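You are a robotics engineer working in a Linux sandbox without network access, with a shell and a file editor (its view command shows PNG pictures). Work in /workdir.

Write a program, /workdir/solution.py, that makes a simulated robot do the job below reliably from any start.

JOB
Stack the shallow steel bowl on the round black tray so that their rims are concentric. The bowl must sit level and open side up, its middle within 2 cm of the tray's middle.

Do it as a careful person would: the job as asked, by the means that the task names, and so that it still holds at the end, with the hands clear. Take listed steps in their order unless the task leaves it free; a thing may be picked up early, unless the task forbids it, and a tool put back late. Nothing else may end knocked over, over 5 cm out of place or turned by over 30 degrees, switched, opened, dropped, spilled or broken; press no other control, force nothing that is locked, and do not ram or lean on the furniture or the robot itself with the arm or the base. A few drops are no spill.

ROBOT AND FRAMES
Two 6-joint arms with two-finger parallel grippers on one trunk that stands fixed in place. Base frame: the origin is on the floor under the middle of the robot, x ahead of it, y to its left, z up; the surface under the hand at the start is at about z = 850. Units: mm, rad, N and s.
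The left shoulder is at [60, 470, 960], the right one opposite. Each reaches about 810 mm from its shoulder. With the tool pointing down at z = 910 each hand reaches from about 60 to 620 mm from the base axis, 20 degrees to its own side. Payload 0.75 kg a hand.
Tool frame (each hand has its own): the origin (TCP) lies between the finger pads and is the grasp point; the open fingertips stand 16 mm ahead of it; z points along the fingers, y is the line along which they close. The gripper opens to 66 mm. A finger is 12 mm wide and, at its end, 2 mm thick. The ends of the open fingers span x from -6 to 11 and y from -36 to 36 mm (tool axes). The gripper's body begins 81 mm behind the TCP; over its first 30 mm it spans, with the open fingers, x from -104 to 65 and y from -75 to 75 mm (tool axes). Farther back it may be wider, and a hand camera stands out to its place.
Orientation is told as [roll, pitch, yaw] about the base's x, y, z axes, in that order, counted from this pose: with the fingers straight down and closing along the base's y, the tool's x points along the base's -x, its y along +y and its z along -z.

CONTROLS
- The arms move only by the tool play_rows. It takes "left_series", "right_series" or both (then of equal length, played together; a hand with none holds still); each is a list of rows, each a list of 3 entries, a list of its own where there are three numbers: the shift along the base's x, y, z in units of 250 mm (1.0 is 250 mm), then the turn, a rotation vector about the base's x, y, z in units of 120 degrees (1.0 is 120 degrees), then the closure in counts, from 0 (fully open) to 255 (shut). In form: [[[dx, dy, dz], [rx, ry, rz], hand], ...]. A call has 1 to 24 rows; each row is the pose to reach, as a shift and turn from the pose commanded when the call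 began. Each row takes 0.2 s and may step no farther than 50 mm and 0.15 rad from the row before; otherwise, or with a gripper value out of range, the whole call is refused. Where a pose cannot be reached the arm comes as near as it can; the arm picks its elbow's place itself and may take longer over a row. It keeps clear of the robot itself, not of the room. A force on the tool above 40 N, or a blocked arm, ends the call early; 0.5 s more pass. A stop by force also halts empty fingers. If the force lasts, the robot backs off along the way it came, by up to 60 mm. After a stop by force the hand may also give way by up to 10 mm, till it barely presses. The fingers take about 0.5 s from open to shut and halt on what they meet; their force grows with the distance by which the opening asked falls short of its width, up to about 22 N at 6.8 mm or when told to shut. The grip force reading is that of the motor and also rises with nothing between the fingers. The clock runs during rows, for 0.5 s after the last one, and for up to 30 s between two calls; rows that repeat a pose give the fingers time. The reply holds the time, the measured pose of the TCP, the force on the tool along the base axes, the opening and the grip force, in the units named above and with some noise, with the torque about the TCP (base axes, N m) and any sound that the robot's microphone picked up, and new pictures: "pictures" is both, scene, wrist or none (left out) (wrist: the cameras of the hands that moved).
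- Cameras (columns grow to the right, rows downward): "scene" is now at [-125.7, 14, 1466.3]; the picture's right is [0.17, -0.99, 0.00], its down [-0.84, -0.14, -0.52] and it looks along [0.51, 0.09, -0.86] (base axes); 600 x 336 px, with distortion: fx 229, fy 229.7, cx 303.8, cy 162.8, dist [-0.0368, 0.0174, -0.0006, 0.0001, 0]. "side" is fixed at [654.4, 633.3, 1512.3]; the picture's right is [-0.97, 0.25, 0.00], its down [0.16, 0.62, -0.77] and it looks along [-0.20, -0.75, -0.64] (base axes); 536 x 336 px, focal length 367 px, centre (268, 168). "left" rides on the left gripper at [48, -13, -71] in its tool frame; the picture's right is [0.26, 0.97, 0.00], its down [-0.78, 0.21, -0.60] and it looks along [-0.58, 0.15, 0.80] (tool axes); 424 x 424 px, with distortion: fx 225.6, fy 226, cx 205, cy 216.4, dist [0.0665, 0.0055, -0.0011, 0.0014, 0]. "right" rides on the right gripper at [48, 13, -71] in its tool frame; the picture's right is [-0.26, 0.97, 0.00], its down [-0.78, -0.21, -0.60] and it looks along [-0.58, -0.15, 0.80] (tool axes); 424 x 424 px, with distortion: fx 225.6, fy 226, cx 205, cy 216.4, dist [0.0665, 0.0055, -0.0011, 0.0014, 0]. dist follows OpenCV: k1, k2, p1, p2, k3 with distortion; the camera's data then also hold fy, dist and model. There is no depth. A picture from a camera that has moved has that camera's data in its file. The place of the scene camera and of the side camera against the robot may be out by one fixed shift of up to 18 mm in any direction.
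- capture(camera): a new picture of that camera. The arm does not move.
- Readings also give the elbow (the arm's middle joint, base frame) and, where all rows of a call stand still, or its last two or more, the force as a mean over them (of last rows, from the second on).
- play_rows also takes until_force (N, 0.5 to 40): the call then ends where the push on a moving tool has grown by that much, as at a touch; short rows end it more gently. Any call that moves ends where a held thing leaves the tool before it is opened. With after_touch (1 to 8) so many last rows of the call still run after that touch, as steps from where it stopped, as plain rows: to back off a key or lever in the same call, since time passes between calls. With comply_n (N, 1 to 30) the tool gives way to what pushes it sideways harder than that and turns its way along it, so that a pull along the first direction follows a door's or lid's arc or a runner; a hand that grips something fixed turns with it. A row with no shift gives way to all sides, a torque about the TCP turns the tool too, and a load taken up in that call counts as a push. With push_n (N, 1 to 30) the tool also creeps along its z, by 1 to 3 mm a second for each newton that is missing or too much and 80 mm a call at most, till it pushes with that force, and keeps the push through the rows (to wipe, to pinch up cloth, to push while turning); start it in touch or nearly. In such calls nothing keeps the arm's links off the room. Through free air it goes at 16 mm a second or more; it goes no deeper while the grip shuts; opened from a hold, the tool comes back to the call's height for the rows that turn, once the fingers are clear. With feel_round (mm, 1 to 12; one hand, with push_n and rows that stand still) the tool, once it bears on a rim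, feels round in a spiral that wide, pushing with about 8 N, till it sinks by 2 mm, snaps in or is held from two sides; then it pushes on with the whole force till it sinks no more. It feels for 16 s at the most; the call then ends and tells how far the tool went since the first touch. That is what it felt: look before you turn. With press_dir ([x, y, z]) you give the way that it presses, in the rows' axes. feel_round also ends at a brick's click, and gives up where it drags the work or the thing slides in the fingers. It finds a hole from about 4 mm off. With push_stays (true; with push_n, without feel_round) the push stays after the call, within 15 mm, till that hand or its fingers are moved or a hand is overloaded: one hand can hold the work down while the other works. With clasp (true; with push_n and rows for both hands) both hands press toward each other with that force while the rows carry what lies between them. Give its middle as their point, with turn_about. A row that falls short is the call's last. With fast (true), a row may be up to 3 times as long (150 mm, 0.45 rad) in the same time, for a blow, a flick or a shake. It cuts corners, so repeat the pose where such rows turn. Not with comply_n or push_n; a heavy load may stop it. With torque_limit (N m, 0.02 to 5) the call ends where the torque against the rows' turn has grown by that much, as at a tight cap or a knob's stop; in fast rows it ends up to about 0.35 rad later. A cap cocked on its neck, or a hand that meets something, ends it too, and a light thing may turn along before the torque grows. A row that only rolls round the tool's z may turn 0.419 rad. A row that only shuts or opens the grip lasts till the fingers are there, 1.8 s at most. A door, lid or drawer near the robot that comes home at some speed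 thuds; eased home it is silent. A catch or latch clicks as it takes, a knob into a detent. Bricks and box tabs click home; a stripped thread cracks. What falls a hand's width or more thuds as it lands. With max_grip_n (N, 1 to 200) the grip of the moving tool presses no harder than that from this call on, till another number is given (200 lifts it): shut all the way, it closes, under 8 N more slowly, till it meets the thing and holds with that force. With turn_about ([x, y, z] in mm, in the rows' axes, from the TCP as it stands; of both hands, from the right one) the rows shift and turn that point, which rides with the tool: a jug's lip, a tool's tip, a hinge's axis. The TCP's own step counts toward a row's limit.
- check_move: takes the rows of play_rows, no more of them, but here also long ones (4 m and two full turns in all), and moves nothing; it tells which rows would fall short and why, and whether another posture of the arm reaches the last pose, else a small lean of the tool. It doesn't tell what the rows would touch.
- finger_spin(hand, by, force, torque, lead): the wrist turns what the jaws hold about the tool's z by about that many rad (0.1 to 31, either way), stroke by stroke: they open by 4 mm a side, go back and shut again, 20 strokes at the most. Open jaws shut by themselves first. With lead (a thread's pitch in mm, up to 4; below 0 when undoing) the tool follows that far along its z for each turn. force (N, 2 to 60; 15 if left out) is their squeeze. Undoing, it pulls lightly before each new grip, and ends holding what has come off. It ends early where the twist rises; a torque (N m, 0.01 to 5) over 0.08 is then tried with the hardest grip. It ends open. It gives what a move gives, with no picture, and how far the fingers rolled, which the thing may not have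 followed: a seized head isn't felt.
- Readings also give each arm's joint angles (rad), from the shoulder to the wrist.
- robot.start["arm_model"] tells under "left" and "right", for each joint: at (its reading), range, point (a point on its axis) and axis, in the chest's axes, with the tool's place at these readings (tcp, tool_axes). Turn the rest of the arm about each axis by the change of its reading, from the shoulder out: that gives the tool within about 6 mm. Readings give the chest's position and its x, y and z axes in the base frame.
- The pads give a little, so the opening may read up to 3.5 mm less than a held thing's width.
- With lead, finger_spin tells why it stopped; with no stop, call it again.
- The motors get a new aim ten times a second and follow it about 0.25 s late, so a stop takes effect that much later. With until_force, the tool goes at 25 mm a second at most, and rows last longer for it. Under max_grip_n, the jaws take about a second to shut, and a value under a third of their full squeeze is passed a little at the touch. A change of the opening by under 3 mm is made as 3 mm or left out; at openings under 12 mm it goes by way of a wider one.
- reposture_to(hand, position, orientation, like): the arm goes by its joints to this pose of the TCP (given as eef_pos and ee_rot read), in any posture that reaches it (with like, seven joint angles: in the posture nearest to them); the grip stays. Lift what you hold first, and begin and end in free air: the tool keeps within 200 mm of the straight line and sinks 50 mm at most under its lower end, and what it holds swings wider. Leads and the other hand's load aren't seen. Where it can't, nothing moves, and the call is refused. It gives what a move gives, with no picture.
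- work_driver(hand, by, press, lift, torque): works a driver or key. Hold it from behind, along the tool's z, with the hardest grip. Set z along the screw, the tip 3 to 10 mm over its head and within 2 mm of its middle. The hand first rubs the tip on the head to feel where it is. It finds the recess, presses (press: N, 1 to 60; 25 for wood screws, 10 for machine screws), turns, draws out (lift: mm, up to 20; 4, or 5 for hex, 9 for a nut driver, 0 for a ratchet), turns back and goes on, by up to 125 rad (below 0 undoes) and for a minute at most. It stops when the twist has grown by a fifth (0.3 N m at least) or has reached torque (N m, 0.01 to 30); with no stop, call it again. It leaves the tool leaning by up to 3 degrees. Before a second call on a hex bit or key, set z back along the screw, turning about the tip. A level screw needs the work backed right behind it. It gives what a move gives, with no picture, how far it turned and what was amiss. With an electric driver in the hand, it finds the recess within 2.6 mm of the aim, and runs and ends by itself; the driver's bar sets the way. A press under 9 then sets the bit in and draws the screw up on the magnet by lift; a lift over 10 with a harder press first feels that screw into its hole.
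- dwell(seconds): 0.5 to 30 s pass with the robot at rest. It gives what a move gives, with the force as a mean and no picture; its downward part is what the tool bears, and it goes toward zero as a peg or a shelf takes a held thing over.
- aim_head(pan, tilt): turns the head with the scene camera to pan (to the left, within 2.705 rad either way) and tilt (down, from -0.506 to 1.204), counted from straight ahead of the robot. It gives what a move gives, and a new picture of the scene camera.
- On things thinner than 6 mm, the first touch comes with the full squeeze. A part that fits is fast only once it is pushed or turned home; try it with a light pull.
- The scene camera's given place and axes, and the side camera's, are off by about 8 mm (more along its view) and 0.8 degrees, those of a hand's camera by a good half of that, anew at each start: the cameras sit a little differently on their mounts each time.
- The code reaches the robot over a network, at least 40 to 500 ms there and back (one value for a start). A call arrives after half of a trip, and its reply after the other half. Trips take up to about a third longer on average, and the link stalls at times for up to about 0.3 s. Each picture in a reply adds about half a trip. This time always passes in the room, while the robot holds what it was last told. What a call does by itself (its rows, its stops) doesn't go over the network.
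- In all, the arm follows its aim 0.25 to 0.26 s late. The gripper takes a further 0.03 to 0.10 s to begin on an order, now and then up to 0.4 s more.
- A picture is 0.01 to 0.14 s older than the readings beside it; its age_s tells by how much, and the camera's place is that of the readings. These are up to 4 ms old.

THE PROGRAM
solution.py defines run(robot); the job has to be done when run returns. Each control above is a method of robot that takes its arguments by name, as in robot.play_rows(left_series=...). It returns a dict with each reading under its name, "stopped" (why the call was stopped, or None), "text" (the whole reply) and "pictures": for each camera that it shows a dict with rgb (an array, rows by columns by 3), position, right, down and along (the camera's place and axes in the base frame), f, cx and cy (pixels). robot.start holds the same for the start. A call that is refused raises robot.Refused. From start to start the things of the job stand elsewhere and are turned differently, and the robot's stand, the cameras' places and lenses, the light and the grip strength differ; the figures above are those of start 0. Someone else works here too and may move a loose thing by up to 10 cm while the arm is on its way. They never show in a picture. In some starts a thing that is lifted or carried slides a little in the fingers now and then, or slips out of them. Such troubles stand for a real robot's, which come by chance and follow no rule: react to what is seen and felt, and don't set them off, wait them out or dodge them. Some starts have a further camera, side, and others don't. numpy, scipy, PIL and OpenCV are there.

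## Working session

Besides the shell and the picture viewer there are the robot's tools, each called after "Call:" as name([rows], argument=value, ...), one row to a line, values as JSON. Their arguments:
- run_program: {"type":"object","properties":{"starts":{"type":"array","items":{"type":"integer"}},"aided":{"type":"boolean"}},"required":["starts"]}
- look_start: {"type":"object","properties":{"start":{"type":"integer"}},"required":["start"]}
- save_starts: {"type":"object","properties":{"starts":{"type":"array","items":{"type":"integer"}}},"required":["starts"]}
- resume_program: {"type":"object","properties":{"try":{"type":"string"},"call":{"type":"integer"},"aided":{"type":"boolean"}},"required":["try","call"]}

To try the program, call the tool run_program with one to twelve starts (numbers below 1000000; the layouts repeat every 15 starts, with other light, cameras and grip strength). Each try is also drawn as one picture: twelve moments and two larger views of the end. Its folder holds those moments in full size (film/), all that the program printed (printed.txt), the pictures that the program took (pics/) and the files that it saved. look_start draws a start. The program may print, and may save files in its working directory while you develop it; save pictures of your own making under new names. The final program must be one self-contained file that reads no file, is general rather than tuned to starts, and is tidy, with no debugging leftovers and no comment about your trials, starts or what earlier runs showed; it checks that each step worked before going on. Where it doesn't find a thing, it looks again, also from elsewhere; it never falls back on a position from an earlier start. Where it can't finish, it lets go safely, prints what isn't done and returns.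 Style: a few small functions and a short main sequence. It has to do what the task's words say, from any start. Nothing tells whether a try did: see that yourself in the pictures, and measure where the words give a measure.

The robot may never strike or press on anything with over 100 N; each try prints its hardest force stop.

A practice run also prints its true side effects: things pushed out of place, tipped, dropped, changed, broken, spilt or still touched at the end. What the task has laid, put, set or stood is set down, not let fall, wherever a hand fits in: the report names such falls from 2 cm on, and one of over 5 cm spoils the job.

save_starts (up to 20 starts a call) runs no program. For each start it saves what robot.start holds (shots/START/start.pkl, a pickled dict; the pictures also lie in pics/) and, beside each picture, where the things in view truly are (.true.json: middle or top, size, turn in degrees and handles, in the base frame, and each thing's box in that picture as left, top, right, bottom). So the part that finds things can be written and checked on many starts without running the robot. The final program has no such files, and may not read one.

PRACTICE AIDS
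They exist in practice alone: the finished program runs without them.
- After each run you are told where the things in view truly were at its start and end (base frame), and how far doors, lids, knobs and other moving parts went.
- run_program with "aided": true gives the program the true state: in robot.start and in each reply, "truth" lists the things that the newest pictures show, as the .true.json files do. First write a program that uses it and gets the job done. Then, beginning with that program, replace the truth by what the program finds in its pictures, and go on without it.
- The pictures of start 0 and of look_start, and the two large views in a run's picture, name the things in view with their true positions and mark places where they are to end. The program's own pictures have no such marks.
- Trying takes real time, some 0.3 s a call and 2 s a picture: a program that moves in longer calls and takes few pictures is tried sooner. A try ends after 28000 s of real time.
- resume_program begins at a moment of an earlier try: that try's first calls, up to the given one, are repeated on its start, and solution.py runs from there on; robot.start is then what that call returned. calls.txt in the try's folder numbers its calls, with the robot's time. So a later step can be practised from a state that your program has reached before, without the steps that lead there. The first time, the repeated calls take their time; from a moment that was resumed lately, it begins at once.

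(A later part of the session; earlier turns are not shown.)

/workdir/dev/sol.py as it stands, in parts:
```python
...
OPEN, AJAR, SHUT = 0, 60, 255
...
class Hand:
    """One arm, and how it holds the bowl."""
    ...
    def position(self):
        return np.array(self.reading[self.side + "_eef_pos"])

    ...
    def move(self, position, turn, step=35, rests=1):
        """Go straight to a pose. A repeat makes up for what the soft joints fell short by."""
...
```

```bash
cd /workdir; cat runs/005_start100/log.txt | cut -c1-190; cat runs/005_start100/printed.txt
```

```text
   3.2 l _m<withdraw            at [ 271.  471. 1103.] err [1.1 1.2 3. ] 1.1deg F [4.9, -1.6, -2.7] gap 66.0 0.1
   5.8 r _m<withdraw            at [ 275. -470. 1102.] err [4.7 0.  2.5] 0.4deg F [12.2, 1.8, 8.4] gap 66.0 0.0
   find tray scene span (350, 650) foot [676.1 136.6 865.5] d [176.1 136.6  15.5] lean [-0.1 -0.1] score 0.53
   find bowl scene span (350, 650) foot [ 422.4 -256.9  867. ] d [ -77.6 -256.9   -0.5] lean [-0. -0.] score 0.44
  12.2 r _m<pick_up             at [ 296. -253. 1055.] err [-6.2 -0.6  4.7] 1.0deg F [-0.2, -1.1, 6.5] gap 66.0 0.1
   find bowl wrist span 70 foot [ 420.5 -275.3  851.1] d [ -1.9 -18.4   1.1] lean [ 1.1 -2.6] score 0.54
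  14.7 r _m<settle              at [ 328. -344.  951.] err [ 0.2 -0.   1.3] 0.5deg F [0.0, 1.2, 8.4] gap 50.0 0.0
   find bowl wrist span 30 foot [ 436.9 -260.9  853.4] d [16.3 14.4  2.3] lean [ 0.9 -1.5] score 0.25
  16.7 r _m<pick_up             at [ 342. -322.  929.] err [-5.4 -3.3 -5.8] 1.0deg F [-11.2, -7.3, -0.3] gap 50.0 0.1
  18.1 r _m<settle              at [ 364. -309.  894.] err [ 1.1 -1.   0.2] 0.3deg F [-9.2, -5.9, 1.2] gap 50.0 0.0
  19.7 r _m<set_grip            at [ 365. -308.  894.] err [0.9 1.  0.2] 0.3deg F [-5.4, -3.6, 2.8] gap 0.0 17.2
  21.5 r _m<set_grip            at [ 366. -308.  894.] err [ 0.5 -0.7 -0.2] 0.3deg F [-10.0, -7.8, -1.4] gap 50.0 0.1
  23.5 r _m<withdraw            at [ 344. -320.  988.] err [ -0.1   2.7 -10.1] 1.7deg F [1.1, 1.7, -11.1] gap 50.0 0.0
  26.2 r _m<withdraw            at [ 275. -468. 1105.] err [4.8 1.9 5.4] 3.3deg F [1.7, 1.4, -8.2] gap 66.0 0.1
   find tray scene span (350, 650) foot [671.8 136.5 865.1] d [171.8 136.5  15.1] lean [-0.2 -0.1] score 0.52
   find bowl scene span (350, 650) foot [ 468.2 -177.2  866.2] d [ -31.8 -177.2   -0.9] lean [ 0. -0.] score 0.41
  32.6 r _m<pick_up             at [ 346. -188. 1052.] err [-2.2 -4.7  2.1] 2.4deg F [-8.7, -11.0, -5.4] gap 66.0 0.0
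   find bowl wrist span 70 foot [ 466.4 -192.7  851.3] d [ -1.8 -15.5   1.3] lean [ 1.3 -1.9] score 0.53
  35.0 r _m<settle              at [ 381. -261.  956.] err [0.5 5.6 6.2] 0.7deg F [1.6, 3.8, 8.4] gap 50.0 0.0
  36.0 r _m<settle              at [ 381. -267.  950.] err [0.5 0.1 0.7] 0.5deg F [1.3, 2.4, 7.8] gap 50.0 0.1
   find bowl wrist span 30 foot [ 470.8 -198.2  852.6] d [ 4.4 -5.5  1.3] lean [ 0.6 -1. ] score 0.30
  37.8 r _m<pick_up             at [ 386. -266.  934.] err [ 0.3 -3.3 -0.1] 0.4deg F [2.6, -0.9, 7.3] gap 50.0 0.0
  39.4 r _m<settle              at [ 398. -252.  892.] err [-2.6 -0.8 -1.6] 0.4deg F [-3.2, -4.4, 5.1] gap 50.0 0.0
  41.2 r _m<set_grip            at [ 399. -251.  892.] err [0.3 0.6 0.1] 0.3deg F [-2.1, -1.8, 6.0] gap 2.4 33.4
  42.8 r _m<settle              at [ 394. -254.  910.] err [ -4.4  -2.6 -20.3] 2.8deg F [0.4, -0.6, -13.7] gap 2.4 32.8
  44.2 r _m<settle              at [ 400. -249.  934.] err [1.3 1.7 3. ] 0.3deg F [2.2, 2.8, -6.7] gap 2.7 33.3
  45.2 r _m<settle              at [ 400. -249.  934.] err [1.3 2.2 3.5] 0.7deg F [8.6, 6.5, -2.6] gap 2.4 32.6
  46.5 r _m<carry               at [ 384. -216.  940.] err [-0.4 -5.3  7. ] 1.2deg F [-11.0, -9.9, -3.0] gap 2.4 32.8
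  47.7 r _m<carry               at [ 370. -172.  933.] err [ 1.4 -0.8  0.3] 0.2deg F [-11.0, -11.6, -4.3] gap 2.4 33.6
  48.9 r _m<carry               at [ 354. -132.  931.] err [ 0.6  0.4 -1. ] 0.4deg F [-10.2, -12.2, -4.5] gap 2.4 32.9
  50.1 r _m<carry               at [341. -91. 931.] err [ 1.2  1.9 -0.1] 0.2deg F [-9.4, -13.9, -5.1] gap 2.4 32.8
  51.1 r _m<settle              at [340. -90. 931.] err [0.9 2.7 0. ] 0.1deg F [0.7, 0.1, 1.0] gap 2.4 32.8
   find tray scene span 120 foot [672.6 136.6 864.9] d [ 0.8  0.1 -0.2] lean [-0.2 -0.1] score 0.53
  53.2 r _m<lower               at [339. -92. 921.] err [-0.8  1.   6.2] 0.7deg F [0.8, 3.7, 5.9] gap 2.4 33.3
  54.4 r _m<lower               at [340. -93. 911.] err [ 0.5 -0.1  0. ] 0.1deg F [1.8, 2.5, 5.5] gap 2.4 32.7
  55.4 r _m<lower               at [340. -93. 907.] err [ 0.4 -0.3  0. ] 0.2deg F [1.8, 2.3, 5.5] gap 2.4 32.8
  56.4 r _m<lower               at [340. -93. 904.] err [0.7 0.3 1.5] 0.4deg F [0.9, -0.7, 6.4] gap 2.4 32.8
  57.4 r _m<lower               at [340. -92. 903.] err [0.6 0.8 4.6] 0.7deg F [2.3, 0.7, 10.8] gap 2.4 32.8
  58.4 r _m<lower               at [339. -93. 903.] err [-0.7 -0.9 -7.6] 0.4deg F [-1.7, -3.5, -0.6] gap 2.4 33.2
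  60.5 r _m<set_grip            at [340. -93. 903.] err [0.2 0.3 0.2] 0.1deg F [2.5, 5.1, 2.6] gap 50.0 0.1
  62.5 r _m<withdraw            at [ 321. -115.  989.] err [ -3.7  -0.7 -18. ] 2.9deg F [-1.1, 1.0, -10.7] gap 50.0 0.1
  65.5 r _m<withdraw            at [ 275. -467. 1113.] err [ 4.8  2.8 13.1] 3.2deg F [-0.5, 1.7, -10.1] gap 66.0 0.1
   find tray scene span (350, 650) foot [678.  136.9 865.3] d [178.  136.9  15.3] lean [ 0.  -0.1] score 0.55
   find bowl scene span (350, 650) foot [397.2   1.7 866.4] d [-102.8    1.7   -1. ] lean [ 0.1 -0. ] score 0.49
  72.6 l _m<pick_up             at [ 282.   50. 1049.] err [-3.4  4.2 -1. ] 1.9deg F [-4.5, 12.8, -4.2] gap 66.0 0.1
   find bowl wrist span 70 foot [391.9 -16.9 859.8] d [ -5.2 -18.6   9.8] lean [ 0.7 -0.9] score 0.56
  74.8 l _m<settle              at [329.  67. 966.] err [-0.1 -4.   7.9] 1.1deg F [0.7, -3.0, 7.3] gap 50.0 0.0
  75.8 l _m<settle              at [329.  70. 957.] err [-0.  -1.2 -1.4] 0.2deg F [-1.3, 1.2, 2.7] gap 50.0 0.0
   find bowl wrist span 30 foot [392.7 -15.7 860.4] d [0.7 1.2 0.6] lean [ 0.7 -0.4] score 0.28
  77.3 l _m<pick_up             at [333.  70. 945.] err [0.4 0.9 1. ] 0.3deg F [0.3, -2.5, 6.7] gap 50.0 0.0
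  78.9 l _m<settle              at [341.  58. 896.] err [-1.7  3.1 -7.2] 0.9deg F [-7.9, 11.9, 2.0] gap 50.0 0.1
  79.9 l _m<settle              at [342.  55. 897.] err [-0.5  0.7 -5.6] 0.4deg F [-6.2, 9.1, -0.7] gap 50.0 0.1
  80.9 l _m<settle              at [344.  53. 902.] err [ 1.5 -1.8 -0.9] 0.2deg F [-6.2, 8.4, -4.5] gap 50.0 0.0
  82.7 l _m<set_grip            at [345.  52. 903.] err [ 0.4 -1.   0.8] 0.5deg F [-0.3, 0.0, 0.8] gap 2.4 33.0
  84.3 l _m<settle              at [343.  54. 925.] err [ -1.6   2.7 -16.9] 2.0deg F [0.1, 0.2, -11.0] gap 2.4 33.7
  85.6 l _m<settle              at [346.  51. 941.] err [ 1.  -0.9 -0.3] 0.3deg F [0.3, 1.0, -12.0] gap 2.4 32.6
  86.8 l _m<carry               at [387.  69. 956.] err [-0.8 -0.6 15. ] 1.8deg F [-9.6, 9.7, -6.7] gap 2.4 32.7
  88.0 l _m<carry               at [428.  87. 946.] err [-1.2 -1.1  4.9] 0.4deg F [-13.7, 12.9, -3.6] gap 2.4 32.8
  89.2 l _m<carry               at [471. 106. 940.] err [-0.5 -0.7 -1.3] 0.2deg F [-14.9, 12.1, -5.0] gap 2.4 32.8
  90.4 l _m<carry               at [515. 125. 941.] err [ 0.8  0.4 -1. ] 0.2deg F [-17.0, 12.4, -5.7] gap 2.4 32.9
  91.6 l _m<carry               at [556. 140. 941.] err [-1.3 -2.1 -0.5] 0.4deg F [-19.6, 12.0, -5.5] gap 2.4 33.0
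  92.8 l _m<carry               at [603. 160. 940.] err [ 1.7  1.  -1.5] 0.4deg F [-23.5, 12.8, -6.0] gap 2.4 32.6
  93.8 l _m<settle              at [602. 162. 942.] err [ 1.4  2.  -0.1] 0.4deg F [-24.1, 14.9, -6.9] gap 2.4 32.3
   find tray scene span 120 foot [677.9 136.9 865.8] d [-0.1  0.   0.5] lean [-0.  -0.1] score 0.30
   find bowl scene span 80 foot [671.5 124.8 905.7] d [ -8.  -14.1  -0.1] lean [ 0.5 -0.4] score 0.30
  95.9 l _m<settle              at [602. 161. 942.] err [-0.1 -0.1 -0.3] 0.0deg F [-23.2, 14.5, -6.4] gap 2.4 33.2
  96.7 l _m<carry               at [607. 168. 941.] err [-1.  -4.3 -1.4] 0.3deg F [3.3, -1.7, 1.9] gap 2.4 33.0
  97.7 l _m<settle              at [608. 172. 936.] err [ 0.3  0.4 -6.1] 0.4deg F [2.2, -2.5, -1.4] gap 2.4 33.8
  98.9 l _m<settle              at [607. 173. 937.] err [-1.   1.3 -5. ] 0.9deg F [-1.7, -0.6, -3.9] gap 2.4 33.4
  99.9 l _m<settle              at [609. 173. 939.] err [ 1.   0.7 -2.8] 0.4deg F [-12.2, 5.4, -7.9] gap 2.4 33.2
 101.3 l _m<lower               at [608. 173. 928.] err [0.6 0.8 2.1] 0.0deg F [21.1, -10.7, 2.4] gap 2.4 33.3
 102.6 l _m<lower               at [608. 173. 923.] err [0.  1.4 0.8] 0.1deg F [12.2, -6.0, -0.9] gap 2.4 33.3
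 103.6 l _m<lower               at [608. 172. 918.] err [-0.4  0.5 -0.7] 0.3deg F [8.0, -4.0, -1.8] gap 2.4 32.7
 104.6 l _m<lower               at [609. 172. 917.] err [0.9 0.3 3. ] 0.8deg F [9.1, -4.1, -1.2] gap 2.4 32.9
 105.8 l _m<lower               at [608. 172. 918.] err [ 0.6 -0.2  7.4] 0.8deg F [-4.8, 2.5, -1.5] gap 2.4 33.5
 106.8 l _m<lower               at [607. 172. 922.] err [-1.4  0.2 -7. ] 0.9deg F [-14.5, 9.5, -7.2] gap 2.4 33.1
   find tray scene span 120 foot [670.5 134.7 866.1] d [-7.4 -2.2  0.3] lean [-0.  -0.1] score 0.25
   find bowl scene span 25 foot [703.2 136.2 870.1] d [26.1 -0.7 -0. ] lean [-0.7 -0.3] score 0.30
 109.3 l _m<settle              at [607. 172. 937.] err [-0.5  0.  -5.8] 0.5deg F [-10.4, 6.3, -8.9] gap 2.4 33.2
 110.3 l _m<settle              at [607. 170. 940.] err [-0.3 -1.7 -2.8] 0.6deg F [-6.3, 3.3, -8.4] gap 2.4 33.0
 111.1 l _m<carry               at [603. 172. 937.] err [ 2.4  1.5 -5.2] 0.5deg F [28.3, -14.1, -0.5] gap 2.4 32.9
 112.1 l _m<settle              at [601. 170. 942.] err [ 0.4  0.2 -0.1] 0.3deg F [27.8, -14.9, 0.7] gap 2.4 32.7
 113.5 l _m<lower               at [600. 170. 935.] err [-0.5 -0.4  8.2] 0.5deg F [20.9, -10.9, 1.5] gap 2.4 32.6
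 114.9 l _m<lower               at [599. 170. 928.] err [-1.4 -0.8  5.2] 0.7deg F [16.7, -9.3, 1.3] gap 2.4 32.9
 116.1 l _m<lower               at [600. 170. 928.] err [-1.  -0.3  9.7] 0.7deg F [-20.6, 12.7, -4.1] gap 2.4 32.3
 117.1 l _m<lower               at [600. 170. 940.] err [ 0.7  0.1 -3.2] 0.4deg F [-13.8, 8.8, -5.0] gap 2.4 33.5
   find tray scene span 120 foot [677.1 136.9 866.5] d [6.6 2.1 0.3] lean [-0.1 -0.1] score 0.32
   find bowl scene span 25 foot [723.2 137.1 870.6] d [53.   2.6  0.1] lean [-1.4 -1.1] score 0.32
 119.2 l _m<settle              at [600. 170. 940.] err [-0.1  0.  -2.9] 0.2deg F [-15.6, 8.8, -7.3] gap 2.4 32.8
 120.0 l _m<carry               at [607. 171. 950.] err [-0.4 -1.1  7.7] 1.1deg F [-25.1, 11.8, -7.5] gap 2.4 33.2
 121.0 l _m<settle              at [607. 171. 943.] err [-0.4 -0.5 -0.2] 0.4deg F [-25.0, 12.5, -7.3] gap 2.4 33.3
 122.4 l _m<lower               at [609. 171. 931.] err [ 1.5 -1.   4.3] 0.2deg F [4.6, -3.6, 4.4] gap 2.4 33.1
 123.6 l _m<lower               at [608. 172. 920.] err [ 0.8  0.6 -2.9] 0.2deg F [4.3, -2.7, 3.9] gap 2.4 32.8
 124.6 l _m<lower               at [607. 173. 917.] err [ 0.   1.1 -1.4] 0.2deg F [7.4, -3.1, 3.1] gap 2.4 33.0
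 125.7 l _m<lower               at [607. 173. 915.] err [-0.3  1.3  0.1] 0.2deg F [8.8, -4.4, 4.5] gap 2.4 32.7
 126.7 l _m<lower               at [607. 171. 914.] err [ 0.  -0.5  3.4] 0.3deg F [4.7, -3.2, 4.5] gap 2.4 32.8
 127.9 l _m<lower               at [608. 171. 911.] err [ 1.  -0.9  3.9] 0.7deg F [3.7, -1.5, 5.8] gap 2.4 32.8
 129.1 l _m<lower               at [609. 171. 908.] err [ 1.6 -0.8  5.6] 1.0deg F [-5.2, 3.0, 6.0] gap 2.4 32.8
 130.1 l _m<lower               at [607. 172. 909.] err [-1.9  0.7 -7.9] 0.7deg F [-12.5, 6.9, 0.9] gap 2.4 32.6
   find tray scene span 120 foot [673.9 136.  867.1] d [-3.2 -0.8  0.6] lean [-0.1 -0.1] score 0.31
   find bowl scene span 25 foot [693.2 137.9 871.3] d [16.4  1.1  0.3] lean [-1.9 -0.8] score 0.30
 133.4 l _m<set_grip            at [607. 172. 909.] err [0.4 0.2 0.5] 0.2deg F [-7.6, 5.2, -2.1] gap 50.0 0.1
 135.4 l _m<withdraw            at [588. 183. 988.] err [  2.2  -1.2 -25.7] 2.9deg F [3.9, -1.0, -7.1] gap 50.0 0.0
 138.8 l _m<withdraw            at [ 272.  467. 1130.] err [ 2.4 -3.1 30.4] 3.6deg F [9.5, -1.7, 5.1] gap 66.0 0.1
   find tray scene span (350, 650) foot [680.1 137.2 864.4] d [180.1 137.2  14.4] lean [-0.1 -0.1] score 0.44
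   find bowl scene span (350, 650) foot [699.  136.8 867.2] d [199.  136.8   0.8] lean [-0.1 -0.1] score 0.38
 146.0 l _m<pick_up             at [ 576.  132. 1045.] err [-4.   5.8 -5.5] 1.7deg F [-24.4, 17.6, -10.9] gap 66.0 0.1
   find bowl wrist span 70 foot [688.1 119.4 864.6] d [-10.9 -17.4  14.6] lean [-0.5 -0.3] score 0.55
 148.1 l _m<settle              at [584. 168. 938.] err [ -2.4  -1.6 -20.5] 2.0deg F [23.1, -15.7, 1.5] gap 50.0 0.0
 149.1 l _m<settle              at [587. 170. 955.] err [ 0.6 -0.2 -3.9] 0.4deg F [-0.6, -0.2, -7.1] gap 50.0 0.0
 150.1 l _m<settle              at [587. 170. 957.] err [ 0.7 -0.2 -1.7] 0.5deg F [0.1, -2.6, -8.5] gap 50.0 0.1
   find bowl wrist span 30 foot [688.8 120.8 862.2] d [ 0.7  1.5 -2.4] lean [ 0.2 -0.6] score 0.33
 151.8 l _m<pick_up             at [593. 168. 970.] err [-1.6 -0.5 24.6] 2.6deg F [-20.3, 11.6, -4.9] gap 50.0 0.0
 153.6 l _m<settle              at [609. 162. 903.] err [-2.9  1.5 -0.6] 0.3deg F [-22.1, 10.8, -1.1] gap 50.0 0.0
 155.4 l _m<set_grip            at [611. 161. 903.] err [ 2.1 -0.8 -0.6] 0.3deg F [-21.4, 11.8, 0.2] gap 2.4 33.1
 157.0 l _m<settle              at [611. 161. 928.] err [  0.2   0.5 -11.7] 0.9deg F [-17.7, 11.8, -6.3] gap 2.4 33.1
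 158.2 l _m<settle              at [612. 161. 937.] err [ 1.3 -0.1 -3. ] 0.6deg F [8.0, -4.5, -1.5] gap 2.4 32.3
 159.1 l _m<carry               at [597. 164. 931.] err [ 3.2 -0.1 -9.2] 1.1deg F [26.5, -13.9, -0.5] gap 2.4 32.7
 160.1 l _m<settle              at [592. 165. 940.] err [-1.   0.4 -0.2] 0.3deg F [26.4, -14.0, -0.3] gap 2.4 33.0
   find tray scene span 120 foot [677.7 136.7 864.9] d [-2.4 -0.5  0.4] lean [-0.1 -0.1] score 0.29
   find bowl scene span 80 foot [672.9 133.3 904.7] d [-6.1 -4.3 -0.2] lean [0.4 0.4] score 0.27
 162.2 l _m<settle              at [592. 165. 940.] err [-0.9  0.5 -0.4] 0.1deg F [15.0, -8.4, -3.7] gap 2.4 33.6
 163.0 l _m<carry               at [594. 165. 948.] err [-2.7 -2.8  7.2] 0.9deg F [-9.9, 5.5, -8.3] gap 2.4 33.4
 164.0 l _m<settle              at [597. 169. 951.] err [ 0.4  1.2 10.2] 0.9deg F [-17.8, 8.4, -5.6] gap 2.4 33.1
 165.0 l _m<settle              at [598. 169. 947.] err [0.7 1.8 6.3] 0.7deg F [-19.4, 10.6, -4.4] gap 2.4 32.8
 166.0 l _m<settle              at [597. 168. 940.] err [0.5 0.2 0. ] 0.3deg F [-21.6, 13.1, -5.8] gap 2.4 32.8
 167.4 l _m<lower               at [598. 168. 929.] err [ 1.3 -0.   4.2] 0.2deg F [4.2, -1.8, 5.2] gap 2.4 32.2
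 168.6 l _m<lower               at [597. 167. 920.] err [-0.1 -0.2 -0.4] 0.3deg F [4.6, -2.1, 5.2] gap 2.4 33.4
 169.6 l _m<lower               at [596. 168. 915.] err [-0.5  0.3 -1.3] 0.2deg F [-4.5, 2.0, 1.5] gap 2.4 32.6
 170.7 l _m<lower               at [596. 167. 912.] err [-1.2 -0.3 -0.8] 0.4deg F [-5.3, 4.4, 1.4] gap 2.4 33.1
 171.7 l _m<lower               at [598. 166. 910.] err [ 0.6 -1.4  1.1] 0.2deg F [1.1, -0.7, 3.7] gap 2.4 32.8
 172.7 l _m<lower               at [597. 167. 904.] err [-0.2 -0.6 -0.6] 0.2deg F [5.8, -3.6, 4.5] gap 2.4 32.6
 173.7 l _m<lower               at [597. 167. 903.] err [-0.3 -0.8  2.1] 0.3deg F [2.2, -3.8, 4.5] gap 2.4 33.0
 174.9 l _m<lower               at [598. 167. 902.] err [ 0.8 -0.2  5.9] 0.5deg F [3.5, -2.6, 7.9] gap 2.4 33.5
 175.9 l _m<lower               at [596. 168. 903.] err [-1.2  0.9 -8.7] 0.5deg F [-19.4, 10.5, -1.7] gap 2.4 33.0
   find tray scene span 120 foot [674.3 136.2 865.5] d [-3.4 -0.5  0.7] lean [-0.2 -0.1] score 0.32
   find bowl scene span 25 foot [683.7 136.8 869.5] d [ 6.5 -0.5 -0. ] lean [-1.9 -0.3] score 0.31
 178.6 l _m<settle              at [596. 169. 924.] err [ -0.8   1.  -17.1] 1.8deg F [-11.4, 5.8, -7.6] gap 2.4 32.8
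 179.8 l _m<settle              at [597. 169. 930.] err [  0.2   0.8 -11.5] 1.2deg F [19.5, -10.8, -2.8] gap 2.4 32.5
 181.0 l _m<settle              at [597. 168. 939.] err [ 0.4  0.  -2.3] 0.5deg F [5.1, -2.7, -9.8] gap 2.4 33.1
 181.8 l _m<carry               at [590. 169. 947.] err [2.9 1.  6.1] 0.7deg F [25.4, -14.4, -0.3] gap 2.4 32.9
 182.8 l _m<settle              at [587. 169. 942.] err [-0.7  1.2  0.8] 0.1deg F [25.2, -13.3, -0.2] gap 2.4 32.8
 184.3 l _m<lower               at [587. 167. 935.] err [-0.3 -1.2 10. ] 0.9deg F [16.5, -10.1, 0.4] gap 2.4 33.1
 185.7 l _m<lower               at [586. 167. 930.] err [-1.1 -1.1  8.5] 1.0deg F [-4.1, 3.2, -2.6] gap 2.4 32.8
 187.1 l _m<lower               at [586. 167. 920.] err [-1.8 -1.4  3. ] 0.4deg F [-19.0, 10.0, -3.9] gap 2.4 32.8
 188.3 l _m<lower               at [588. 169. 916.] err [0.5 0.5 2.7] 0.3deg F [-4.4, 2.5, 3.0] gap 2.4 32.4
 189.5 l _m<lower               at [590. 170. 912.] err [2.2 1.4 2.4] 0.6deg F [4.4, -1.3, 5.0] gap 2.4 32.9
 190.7 l _m<lower               at [588. 169. 905.] err [ 1.   0.7 -0.3] 0.3deg F [0.0, 0.2, 2.9] gap 2.4 33.1
 191.7 l _m<lower               at [588. 168. 903.] err [0.8 0.1 1.6] 0.2deg F [5.6, -2.7, 6.7] gap 2.4 32.7
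 192.7 l _m<lower               at [589. 167. 902.] err [ 1.7 -0.9  4.6] 0.6deg F [8.7, -4.2, 9.2] gap 2.4 33.2
 193.8 l _m<lower               at [588. 167. 901.] err [-0.9  0.2 -7.2] 0.3deg F [-9.6, 5.6, -0.9] gap 2.4 33.1
   find tray scene span 120 foot [674.4 136.4 866.1] d [0.1 0.3 0.6] lean [-0.2 -0.1] score 0.35
   find bowl scene span 25 foot [675.8 136.1 870.4] d [0.7 0.6 0.3] lean [-2.6 -0.2] score 0.33
 197.4 l _m<set_grip            at [588. 167. 902.] err [ 0.  -0.1  0.4] 0.0deg F [1.5, -1.0, 1.3] gap 50.7 0.0
 199.5 l _m<withdraw            at [565. 179. 983.] err [ -1.2  -0.5 -22.9] 2.7deg F [-0.3, 0.9, -9.4] gap 50.7 0.0
 202.9 l _m<withdraw            at [ 274.  468. 1130.] err [ 4.2 -1.5 30. ] 3.5deg F [11.3, -1.3, 6.2] gap 65.6 0.0
   find tray scene span (350, 650) foot [673.6 136.8 864.8] d [173.6 136.8  14.8] lean [-0.2 -0.1] score 0.50
   find bowl scene span (350, 650) foot [674.1 136.7 867.8] d [174.1 136.7   1. ] lean [-0.1 -0.1] score 0.37
The bowl is 468 mm from the tray's middle.
Looking again: the bowl is not in the fingers.
The bowl is 374 mm from the tray's middle.
The bowl is 312 mm from the tray's middle.
The bowl is 19 mm from the tray's middle.
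The bowl is 1 mm from the tray's middle.
Done: the bowl stands level in the middle of the tray.
```

```bash
cd /workdir; cat runs/005_start102/log.txt | cut -c1-190; cat runs/005_start102/printed.txt; ls runs/005_start102 runs/005_start102/pics
```

```text
   3.0 l _m<withdraw            at [ 273.  471. 1104.] err [2.8 1.  4.1] 1.1deg F [7.8, -1.0, 1.1] gap 66.0 0.2
   6.2 r _m<withdraw            at [ 275. -471. 1103.] err [ 5.1 -0.8  3.3] 1.0deg F [7.7, 2.3, 0.5] gap 66.0 0.1
   find tray scene span (350, 650) foot [524.6 243.9 844.1] d [ 24.6 243.9  -5.9] lean [ 0.  -0.2] score 0.62
   find bowl scene span (350, 650) foot [ 431.2 -222.8  845.4] d [ -68.8 -222.8   -0.8] lean [-0.  0.] score 0.44
  12.9 r _m<pick_up             at [ 305. -226. 1052.] err [-6.4 -1.5  2. ] 1.4deg F [-6.0, -8.6, -2.9] gap 66.0 0.0
   find bowl wrist span 70 foot [ 426.9 -213.6  858.4] d [-4.3  9.2  8.4] lean [ 0.3 -2. ] score 0.57
  15.1 r _m<settle              at [ 336. -285.  959.] err [ 1.4 -0.3  5.1] 0.7deg F [0.0, 0.6, 7.4] gap 50.1 0.1
  16.1 r _m<settle              at [ 335. -284.  954.] err [0.3 0.7 0. ] 0.4deg F [0.4, 1.9, 8.4] gap 50.1 0.0
   find bowl wrist span 30 foot [ 428.7 -218.5  856.2] d [ 1.8 -4.9 -2.3] lean [-0.3 -1. ] score 0.26
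  17.8 r _m<pick_up             at [ 338. -280.  937.] err [-0.9 -0.6  0.6] 0.3deg F [1.7, -1.2, 7.3] gap 50.1 0.0
  19.4 r _m<settle              at [ 354. -268.  893.] err [-1.1  0.4 -2.6] 0.2deg F [2.6, 0.9, 7.7] gap 50.1 0.0
  21.2 r _m<set_grip            at [ 354. -268.  892.] err [-0.8  0.4 -0.5] 0.2deg F [-2.5, -0.2, 3.5] gap 2.5 24.6
  22.8 r _m<settle              at [ 349. -270.  914.] err [ -4.8  -2.4 -17.2] 2.8deg F [1.6, 0.6, -12.9] gap 2.5 24.9
  24.0 r _m<settle              at [ 354. -268.  930.] err [ 0.   0.  -1.2] 0.4deg F [1.7, 0.8, -11.8] gap 2.5 24.9
  25.2 r _m<carry               at [ 343. -232.  941.] err [ 3.  -2.2 10.7] 1.9deg F [-10.1, -8.9, -1.2] gap 12.2 0.7
  27.2 r _m<set_grip            at [ 344. -230.  941.] err [1.1 1.8 0.4] 0.4deg F [-3.6, -3.6, 0.8] gap 50.3 0.1
  29.1 r _m<withdraw            at [ 324. -246. 1038.] err [ 1.2  2.6 -6. ] 1.2deg F [0.8, 2.2, -9.5] gap 50.3 0.0
  31.5 r _m<withdraw            at [ 274. -469. 1106.] err [3.6 0.8 5.9] 2.8deg F [0.4, 1.5, -8.8] gap 66.0 0.1
   find tray scene span (350, 650) foot [522.4 243.9 845. ] d [ 22.4 243.9  -5. ] lean [-0.2 -0.3] score 0.62
   find bowl scene span (350, 650) foot [ 418.4 -171.7  846.2] d [ -81.6 -171.7   -0.7] lean [-0.1  0. ] score 0.43
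  38.4 r _m<pick_up             at [ 294. -188. 1054.] err [-5.4 -1.3  3.7] 2.2deg F [-6.6, -10.2, -5.4] gap 66.0 0.1
   find bowl wrist span 70 foot [ 414.  -162.8  857.9] d [-4.3  8.9  7.9] lean [ 0.4 -1.9] score 0.55
  40.7 r _m<settle              at [ 333. -242.  959.] err [3.7 1.3 6. ] 1.1deg F [-0.9, 1.5, 6.9] gap 50.1 0.0
  41.7 r _m<settle              at [ 329. -244.  953.] err [-0.3 -0.2  0. ] 0.3deg F [-0.1, 0.2, 6.1] gap 50.1 0.1
   find bowl wrist span 30 foot [ 415.  -167.2  856. ] d [ 1.  -4.4 -2. ] lean [-0.8 -1.9] score 0.28
  43.4 r _m<pick_up             at [ 331. -241.  934.] err [-0.2 -0.9  0.4] 0.4deg F [2.1, 0.9, 6.8] gap 50.1 0.0
  45.0 r _m<settle              at [ 345. -229.  888.] err [-2.  -2.4 -5.4] 1.0deg F [-4.9, -5.2, 3.7] gap 50.1 0.0
  46.0 r _m<settle              at [ 345. -226.  889.] err [-1.7  0.3 -4.2] 0.5deg F [-4.5, -2.4, -1.5] gap 50.1 0.0
  46.9 r _m<settle              at [ 347. -226.  891.] err [-0.   0.3 -2.5] 0.4deg F [-3.6, -5.3, -5.3] gap 50.1 0.0
  48.7 r _m<set_grip            at [ 347. -226.  891.] err [ 0.4 -0.2  0.3] 0.3deg F [-2.9, -3.2, 0.1] gap 2.5 25.5
  50.3 r _m<settle              at [ 346. -227.  919.] err [ -0.8  -0.8 -11.1] 1.2deg F [1.3, -0.2, -13.6] gap 2.5 25.7
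  51.5 r _m<settle              at [ 347. -226.  930.] err [-0.3 -0.3 -0.2] 0.5deg F [1.3, 1.3, -12.3] gap 2.5 24.9
  52.7 r _m<carry               at [ 334. -188.  945.] err [ 2.   0.8 15.4] 2.1deg F [-9.1, -12.1, -3.7] gap 6.1 22.4
  53.9 r _m<carry               at [ 318. -153.  928.] err [-0.1 -1.8 -1.7] 0.3deg F [-8.0, -10.9, -3.5] gap 2.5 24.8
  55.1 r _m<carry               at [ 306. -113.  932.] err [ 1.6 -0.5  1.6] 0.2deg F [-8.3, -12.0, -4.1] gap 2.5 25.0
  56.3 r _m<carry               at [293. -73. 930.] err [1.3 1.  0.2] 0.2deg F [-7.5, -13.2, -3.0] gap 2.3 25.1
  57.3 r _m<settle              at [292. -71. 930.] err [0.1 2.6 0.1] 0.2deg F [0.1, -3.5, 2.0] gap 2.3 24.8
   find tray scene span 120 foot [523.2 244.2 844.8] d [ 0.8  0.4 -0.2] lean [-0.2 -0.3] score 0.62
  59.3 r _m<lower               at [291. -72. 918.] err [-0.5  2.4  3.9] 0.8deg F [0.8, 2.6, 6.5] gap 2.5 24.9
  60.5 r _m<lower               at [291. -73. 915.] err [-0.5  1.3  4.7] 0.9deg F [-0.7, -0.2, 10.4] gap 2.5 25.4
  61.6 r _m<lower               at [291. -74. 906.] err [-0.4 -0.4 -0.3] 0.3deg F [2.6, 1.2, 8.4] gap 2.5 25.1
  62.6 r _m<lower               at [291. -74. 902.] err [-0.2 -0.3  0.5] 0.3deg F [0.7, 0.1, 9.9] gap 2.6 25.0
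  64.1 r _m<lower               at [291. -74. 896.] err [-0.6  0.2 -2.3] 0.0deg F [3.2, 4.1, 1.3] gap 0.0 19.6 !! time_s: 64.1 | left_eef_pos: [270.6, 471.2, 1106.0] | left_ee_rot: [-0.019, 
  65.9 r _m<set_grip            at [291. -74. 896.] err [0.  0.3 0.3] 0.1deg F [2.9, 5.0, 1.7] gap 51.0 0.2
  67.9 r _m<withdraw            at [277. -97. 988.] err [ -1.5   0.3 -11.1] 1.7deg F [0.1, 0.4, -9.1] gap 51.0 0.1
  71.1 r _m<withdraw            at [ 273. -466. 1112.] err [ 2.9  4.  12.2] 3.0deg F [-3.0, 1.0, -10.3] gap 65.9 0.0
   find tray scene span (350, 650) foot [523.9 243.  846. ] d [ 23.9 243.   -4. ] lean [-0.  -0.1] score 0.59
   find bowl scene span (350, 650) foot [369.8  36.7 846.8] d [-130.2   36.7   -1.2] lean [ 0.2 -0. ] score 0.50
  78.3 l _m<pick_up             at [ 257.   86. 1048.] err [-1.6  5.2 -2. ] 1.5deg F [-3.0, 9.7, -3.6] gap 66.0 0.2
   find bowl wrist span 70 foot [361.2  16.  850.9] d [ -8.6 -20.6   0.9] lean [-0.1  1.6] score 0.52
  80.6 l _m<settle              at [292. 110. 950.] err [-3.1 -4.5  6. ] 0.7deg F [-0.2, -2.6, 7.2] gap 50.1 0.1
  81.6 l _m<settle              at [296. 114. 942.] err [ 1.4 -0.1 -1.8] 0.4deg F [-4.0, 4.2, 1.6] gap 50.1 0.1
   find bowl wrist span 30 foot [361.   22.4 851.6] d [-0.2  6.4  0.7] lean [-1.   2.3] score 0.29
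  83.1 l _m<pick_up             at [298. 114. 929.] err [1.  0.2 1.5] 0.2deg F [2.4, 0.4, 7.0] gap 50.1 0.1
  84.7 l _m<settle              at [306. 102. 882.] err [-2.7  4.6 -5.3] 1.0deg F [-6.7, 10.5, 1.9] gap 50.1 0.1
  85.7 l _m<settle              at [308.  96. 888.] err [-0.2 -1.2  0.2] 0.1deg F [-7.2, 10.6, 1.9] gap 50.1 0.1
  87.4 l _m<set_grip            at [309.  95. 888.] err [ 0.6 -0.8  0.2] 0.3deg F [-2.5, 6.0, 2.0] gap 3.2 24.9
  89.0 l _m<settle              at [308.  96. 908.] err [ -1.1   1.3 -18.9] 2.2deg F [0.2, -0.4, -11.3] gap 2.7 25.5
  90.2 l _m<settle              at [310.  95. 930.] err [ 0.5 -0.3  2.6] 0.1deg F [3.2, -5.7, -7.1] gap 2.7 25.3
  91.4 l _m<carry               at [335. 128. 934.] err [ 1.3 -3.   4.1] 0.8deg F [9.1, -12.8, -3.8] gap 2.7 25.2
  92.6 l _m<carry               at [357. 167. 929.] err [-1.5  0.5 -0.4] 0.2deg F [11.1, -11.6, -3.6] gap 2.7 25.2
  93.8 l _m<carry               at [384. 201. 931.] err [-0.4 -0.9  2.2] 0.2deg F [11.1, -11.1, -4.8] gap 2.7 25.4
  95.0 l _m<carry               at [410. 237. 931.] err [0.3 0.4 3.1] 0.5deg F [4.6, -3.8, -2.0] gap 2.7 24.8
  96.2 l _m<carry               at [434. 272. 932.] err [-2.7  0.7  4.3] 0.7deg F [-11.4, 5.2, -1.8] gap 2.6 24.8
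  97.2 l _m<settle              at [438. 272. 928.] err [1.2 1.  0.7] 0.6deg F [-10.9, 7.0, -3.8] gap 2.5 25.2
   find tray scene span 120 foot [522.3 241.5 846. ] d [-1.6 -1.5 -0. ] lean [-0.  -0.1] score 0.32
   find bowl scene span 80 foot [512.7 222.  885.9] d [-12.5 -22.   -0.1] lean [-0.6 -1.3] score 0.42
  99.2 l _m<settle              at [438. 272. 928.] err [ 0.3 -0.3  0.4] 0.1deg F [-9.7, 6.6, -2.5] gap 2.5 24.4
 100.0 l _m<carry               at [445. 285. 928.] err [-1.  -3.2  1. ] 0.4deg F [-3.9, 1.6, -0.1] gap 2.5 25.2
 101.0 l _m<settle              at [446. 288. 928.] err [0.7 0.1 1.1] 0.2deg F [-4.3, -0.3, 0.7] gap 2.5 25.2
 102.3 l _m<lower               at [448. 290. 914.] err [2.4 1.6 2.8] 0.5deg F [1.9, 1.2, 4.2] gap 2.5 24.9
 103.5 l _m<lower               at [447. 289. 908.] err [0.8 0.6 0.4] 0.2deg F [2.4, -0.4, 4.1] gap 2.5 25.0
 104.5 l _m<lower               at [446. 289. 903.] err [ 0.4  0.6 -0.2] 0.2deg F [1.7, -0.7, 5.1] gap 2.5 25.3
 105.5 l _m<lower               at [445. 288. 899.] err [-1.  -0.2 -0.2] 0.5deg F [2.4, -1.5, 5.6] gap 2.5 24.6
 106.5 l _m<lower               at [447. 288. 898.] err [ 1.3 -0.5  2.5] 0.3deg F [-1.3, 2.3, 6.9] gap 2.5 25.0
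 107.7 l _m<lower               at [448. 287. 896.] err [ 2.  -1.4  4.9] 1.3deg F [1.9, 1.1, 12.2] gap 2.5 25.0
 108.7 l _m<lower               at [447. 287. 896.] err [-0.9  0.3 -7.3] 0.4deg F [-1.3, 1.1, 0.9] gap 2.5 25.2
   find tray scene span 120 foot [523.  242.7 846.4] d [0.7 1.3 0.3] lean [-0.1 -0.1] score 0.40
   find bowl scene span 25 foot [535.3 243.7 850.8] d [11.9  3.3  0.4] lean [-3.4 -0.8] score 0.38
 111.3 l _m<settle              at [441. 290. 909.] err [ -5.5   2.6 -18.8] 3.2deg F [0.6, 0.6, -11.5] gap 2.5 25.0
 112.5 l _m<settle              at [447. 288. 926.] err [-0.2  0.7 -1.7] 0.7deg F [1.9, -0.3, -9.6] gap 2.5 25.1
 113.4 l _m<carry               at [440. 286. 934.] err [ 5.2 -1.5  6. ] 1.0deg F [14.2, -6.8, -5.0] gap 2.5 25.1
 114.4 l _m<settle              at [434. 287. 928.] err [-1.4 -0.4  0.3] 0.4deg F [13.8, -7.5, -3.0] gap 2.5 25.0
 115.8 l _m<lower               at [434. 287. 924.] err [-0.8  0.2 11.8] 1.5deg F [5.3, -2.2, 3.7] gap 2.5 24.7
 117.3 l _m<lower               at [435. 286. 910.] err [ 0.  -0.9  2.1] 0.6deg F [-0.7, -1.0, 3.9] gap 2.5 24.8
 118.5 l _m<lower               at [435. 287. 904.] err [-0.5 -0.5 -0.3] 0.2deg F [-4.6, 1.3, 1.2] gap 2.5 25.0
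 119.4 l _m<lower               at [436. 286. 899.] err [ 1.  -0.6 -0.7] 0.2deg F [0.3, -1.5, 5.7] gap 2.5 25.3
 120.4 l _m<lower               at [436. 287. 897.] err [0.7 0.2 1.4] 0.5deg F [2.5, -2.8, 8.6] gap 2.5 24.5
 121.4 l _m<lower               at [436. 287. 897.] err [1.1 0.1 5. ] 0.5deg F [-5.9, 3.3, 11.9] gap 2.5 24.9
 122.4 l _m<lower               at [436. 288. 897.] err [-0.6  0.4 -7.3] 0.4deg F [-3.9, 1.9, -0.4] gap 2.5 25.3
   find tray scene span 120 foot [522.1 242.6 846.8] d [-0.9 -0.1  0.4] lean [-0.1 -0.1] score 0.44
   find bowl scene span 25 foot [520.2 241.5 851.1] d [-3.3 -1.7  0.3] lean [-2.3 -0.9] score 0.37
 125.2 l _m<set_grip            at [435. 288. 897.] err [-0.3  0.7 -0.3] 0.3deg F [0.7, 0.7, 1.1] gap 50.8 0.1
 127.3 l _m<withdraw            at [410. 300. 990.] err [-0.3 -0.8 -9.6] 1.8deg F [1.2, -0.6, -9.5] gap 50.8 0.1
 130.1 l _m<withdraw            at [ 270.  467. 1107.] err [ 0.1 -3.2  6.9] 3.1deg F [2.8, -1.1, -8.3] gap 65.8 0.0
   find tray scene span (350, 650) foot [523.7 243.5 844.8] d [ 23.7 243.5  -5.2] lean [ 0.1 -0.2] score 0.62
   find bowl scene span (350, 650) foot [517.3 241.5 847.9] d [ 17.3 241.5   1.1] lean [-0.1 -0.1] score 0.39
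The bowl is 476 mm from the tray's middle.
Looking again: the bowl is not in the fingers.
The bowl is 428 mm from the tray's middle.
Looking again: the bowl is not in the fingers.
The bowl is 257 mm from the tray's middle.
The bowl is 7 mm from the tray's middle.
Done: the bowl stands level in the middle of the tray.
runs/005_start102:
calls.txt
film
film.png
log.txt
pics
printed.txt
solution.py

runs/005_start102/pics:
000_left.json
000_left.png
000_right.json
000_right.png
000_scene.json
000_scene.png
000_side.json
000_side.png
004_scene.json
004_scene.png
007_right.json
007_right.png
010_right.json
010_right.png
023_scene.json
023_scene.png
026_right.json
026_right.png
029_right.json
029_right.png
045_scene.json
045_scene.png
056_scene.json
056_scene.png
059_left.json
059_left.png
062_left.json
062_left.png
078_scene.json
078_scene.png
090_scene.json
090_scene.png
104_scene.json
104_scene.png
109_scene.json
109_scene.png
```

```bash
cd /workdir; sed -n 55,90p runs/005_start100/calls.txt | cut -c1-150; sed -n 25,52p runs/005_start102/calls.txt | cut -c1-150; grep '!!' runs/005_start102/log.txt | cut -c150-1500
```

```text
55 88.0 s play_rows
56 89.2 s play_rows
57 90.4 s play_rows
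58 91.6 s play_rows
59 92.8 s play_rows
60 93.8 s play_rows
61 94.0 s capture
62 95.9 s play_rows
63 96.7 s play_rows
64 97.7 s play_rows
65 98.9 s play_rows
66 99.9 s play_rows
67 101.3 s play_rows
68 102.6 s play_rows
69 103.6 s play_rows
70 104.6 s play_rows
71 105.8 s play_rows
72 106.8 s play_rows
73 106.9 s capture
74 109.3 s play_rows
75 110.3 s play_rows
76 111.1 s play_rows
77 112.1 s play_rows
78 113.5 s play_rows
79 114.9 s play_rows
80 116.1 s play_rows
81 117.1 s play_rows
82 117.2 s capture
83 119.2 s play_rows
84 120.0 s play_rows
85 121.0 s play_rows
86 122.4 s play_rows
87 123.6 s play_rows
88 124.6 s play_rows
89 125.7 s play_rows
90 126.7 s play_rows
25 45.0 s play_rows
26 46.0 s play_rows
27 46.9 s play_rows
28 48.7 s play_rows
29 50.3 s play_rows
30 51.5 s play_rows
31 52.7 s play_rows
32 53.9 s play_rows
33 55.1 s play_rows
34 56.3 s play_rows
35 57.3 s play_rows
36 57.3 s capture
37 59.3 s play_rows
38 60.5 s play_rows
39 61.6 s play_rows
40 62.6 s play_rows
41 64.1 s play_rows
42 65.9 s play_rows
43 67.9 s play_rows
44 71.1 s play_rows
45 72.3 s aim_head
46 78.3 s play_rows
47 78.4 s capture
48 80.6 s play_rows
49 81.6 s play_rows
50 81.7 s capture
51 83.1 s play_rows
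52 84.7 s play_rows
, 471.2, 1106.0] | left_ee_rot: [-0.019, 0.005, 0.002] | left_ft_force: [0.9, 0.0, 0.8] | left_moment: [0.0, 0.15, 0.02] | left_finger_gap: 66.0 | left_gripper_force: 0.1 | left_joint angles: [-0.024, -0.473, 0.0, 1.871, 0.019, 1.749, -0.019] | left_elbow: [-24.2, 468.0, 1254.0] | right_eef_pos: [291.0, -73.8, 895.6] | right_ee_rot: [0.468, 0.017, -0.529] | right_ft_force: [3.2, 4.1, 1.3] | right_moment: [-0.26, 0.28, -0.01] | right_finger_gap: 0.0 | right_gripper_force: 19.6 | right_joint angles: [1.035, 0.206, 0.0, 1.957, 0.038, 0.511, 1.538] | right_elbow: [121.1, -367.0, 1241.9] | right joints allow a turn about the tool's z of: [1.396, -4.538] | chest position: [0.0, 0.0, 960.1] | chest axes: [[1.0, 0.0, 0.0], [0.0, 1.0, 0.0], [0.0, 0.0, 1.0]] | head pan, tilt: [0.15, 0.799] | stopped in row 2 (right hand): the held thing left the tool; the commanded pose is now the measured one
```

```bash
cd /workdir; cp dev/sol.py dev/sol_v1.py; cat > dev/x_push.py <<'EOF'

def run(robot):
    side = 'left' if 0 < robot.start['left_finger_gap'] < 10 else 'right'
    h = Hand(robot, side); h.grip = SHUT
    def show(tag):
        r = h.reading
        print(tag, round(r['time_s'],1), h.position.round(1), np.degrees(r[side+'_ee_rot']).round(1), r[side+'_ft_force'], r[side+'_moment'], r[side+'_finger_gap'], r.get('stopped'), r['text'].split('head pan, tilt')[-1][16:].replace('\n',' | '))
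    show('start')
    p0, t0 = h.position, h.turn
    for force, rows in ((2, 6), (1, 10), (3, 3)):
        for k in range(4):
            h.reading = robot.play_rows(**{side+'_series': [[[0,0,0],[0,0,0],SHUT]]*rows}, push_n=force, press_dir=[0,0,-1])
            show(f'push {force} {rows}')
        h.reading = robot.dwell(seconds=1); show('dwell')
        for k in range(3):
            h.move(p0, t0, step=10); show('up')
EOF
cat dev/sol.py dev/x_push.py > solution.py
```

```text
(no output)
```

Call:
resume_program(try="005_start100", call=66)

```text
start 100: the program ran to its end; ended at 138 s after 24 calls; force stops 0; side effects: fruit bowl is still touched; picture: runs/006_start100/film.png
truly, at the start (base frame, mm): garnish bowl middle [424.0, -279.0, 876.0], turned -103.0 degrees; round tray middle [669.0, 118.0, 862.0], turned 165.0 degrees; shaker lid middle [630.0, -400.0, 1004.0], turned -90.0 degrees; shaker tin middle [630.0, -400.0, 920.0], turned -90.0 degrees; bar power switch middle [203.0, -280.0, 673.0], turned to 90.0 degrees (shut 0.0, open 90.0)
truly, at the end (base frame, mm): garnish bowl middle [690.0, 121.0, 906.0], turned -65.0 degrees; round tray middle [669.0, 118.0, 862.0], turned 165.0 degrees; gantry curacao push bar middle [974.0, 130.0, 1019.0], slid to -0.0 (shut 0.0, open 12.0); shaker lid middle [630.0, -400.0, 1004.0], turned -90.0 degrees; gantry whisky push bar middle [973.0, 285.0, 1019.0], slid to -0.0 (shut 0.0, open 12.0); coaster middle [710.0, -224.0, 853.0], turned -90.0 degrees; shaker tin middle [630.0, -400.0, 920.0], turned -90.0 degrees; sponge middle [590.0, -570.0, 866.0]
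truly, parts that move: bar power switch turns from 0 (shut) to 90 (open) degrees: 90 at the start, 90 to 90 on the way, 90 at the end; gantry curacao push bar slides from 0 (shut) to 12 (open) mm: -0 at the start, -0 to -0 on the way, -0 at the end; gantry whisky push bar slides from 0 (shut) to 12 (open) mm: -0 at the start, -0 to -0 on the way, -0 at the end
 61.7] [-11.6, 5.6, -8.1] [-0.06, -0.25, 0.03] 2.4 None ]
push 2 6 101.8 [609.7 172.1 931.7] [-24.5   0.6  61.7] [16.1, -9.2, 2.6] [0.37, 0.52, 0.02] 2.4 None ]
push 2 6 103.6 [609.2 172.2 919. ] [-24.9   0.4  61.4] [14.4, -7.4, 1.8] [0.29, 0.62, -0.01] 2.4 None ]
push 2 6 105.4 [609.8 172.2 909.9] [-25.6   0.4  61.4] [13.2, -7.5, 5.0] [0.16, 0.5, -0.04] 2.4 None ]
push 2 6 107.2 [610.7 171.9 907.8] [-26.1   0.4  61.5] [9.1, -4.8, 5.3] [0.07, 0.41, -0.08] 2.4 None ]
dwell 108.8 [610.7 171.9 907.8] [-26.1   0.4  61.5] [4.7, -2.9, 3.2] [-0.01, 0.16, -0.03] 2.4 None ]
up 110.4 [607.  173.5 935.5] [-23.4   0.6  61.6] [-22.6, 11.2, -7.3] [-0.02, -0.23, -0.02] 2.4 None ]
up 111.4 [608.6 172.6 940.6] [-23.9   0.6  61.6] [-23.4, 12.9, -6.7] [-0.1, -0.3, 0.01] 2.4 None ]
up 112.4 [609.  172.3 940.9] [-24.    0.6  61.6] [-21.5, 11.9, -5.5] [0.05, -0.06, -0.01] 2.4 None ]
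push 1 10 115.0 [610.6 172.8 934. ] [-24.4   0.5  62.1] [5.9, -2.8, 4.7] [0.24, 0.63, -0.01] 2.4 None ]
push 1 10 117.7 [611.  172.5 928.2] [-24.6   0.5  62.1] [3.8, -1.9, 4.2] [0.24, 0.59, -0.02] 2.4 None ]
push 1 10 120.3 [610.1 172.5 921.2] [-24.3   0.4  62.1] [-0.2, 0.7, 2.9] [0.31, 0.63, -0.01] 2.4 None ]
push 1 10 122.9 [610.1 172.5 915.4] [-24.5   0.4  62.1] [5.6, -2.3, 4.7] [0.31, 0.61, -0.01] 2.4 None ]
dwell 124.5 [610.  172.4 914.6] [-24.4   0.4  62.1] [3.5, -0.9, 4.1] [0.3, 0.58, -0.02] 2.4 None ]
up 125.9 [606.1 172.5 924. ] [-22.8   0.8  61.6] [-15.0, 9.0, -7.3] [-0.05, -0.27, 0.04] 2.4 None ]
up 127.1 [609.7 172.  938.4] [-23.7   0.4  61.5] [-16.3, 8.7, -8.0] [-0.17, -0.21, -0.03] 2.4 None ]
up 128.1 [610.5 171.6 939.1] [-23.9   0.5  61.8] [12.9, -8.0, 0.3] [0.4, 0.42, -0.1] 2.4 None ]
push 3 3 129.3 [611.1 171.4 934.2] [-24.2   0.5  61.8] [15.4, -9.4, 2.6] [0.4, 0.53, -0.02] 2.4 None ]
push 3 3 130.5 [610.4 171.9 927. ] [-24.2   0.5  61.8] [15.3, -9.8, 1.8] [0.37, 0.56, -0.06] 2.4 None ]
push 3 3 131.8 [610.4 171.8 921.7] [-24.4   0.5  61.8] [14.3, -8.3, 3.1] [0.38, 0.54, -0.07] 2.4 None ]
push 3 3 133.0 [610.  171.8 915.9] [-24.6   0.6  61.9] [11.9, -6.4, 3.0] [0.39, 0.54, -0.04] 2.4 None ]
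dwell 134.6 [610.1 172.  914.7] [-24.5   0.6  61.9] [10.0, -5.6, 3.0] [0.37, 0.51, -0.03] 2.4 None ]
up 136.0 [607.4 173.6 926.3] [-23.1   0.6  61.9] [-9.3, 5.8, -8.9] [-0.07, -0.26, -0.03] 2.4 None ]
up 137.2 [609.5 172.3 938.6] [-23.6   0.5  61.6] [-7.1, 3.7, -8.4] [-0.07, -0.22, 0.03] 2.4 None ]
up 138.2 [610.5 171.9 938.2] [-23.9   0.4  61.6] [25.5, -12.7, 1.2] [0.24, 0.67, -0.03] 2.4 None ]
```

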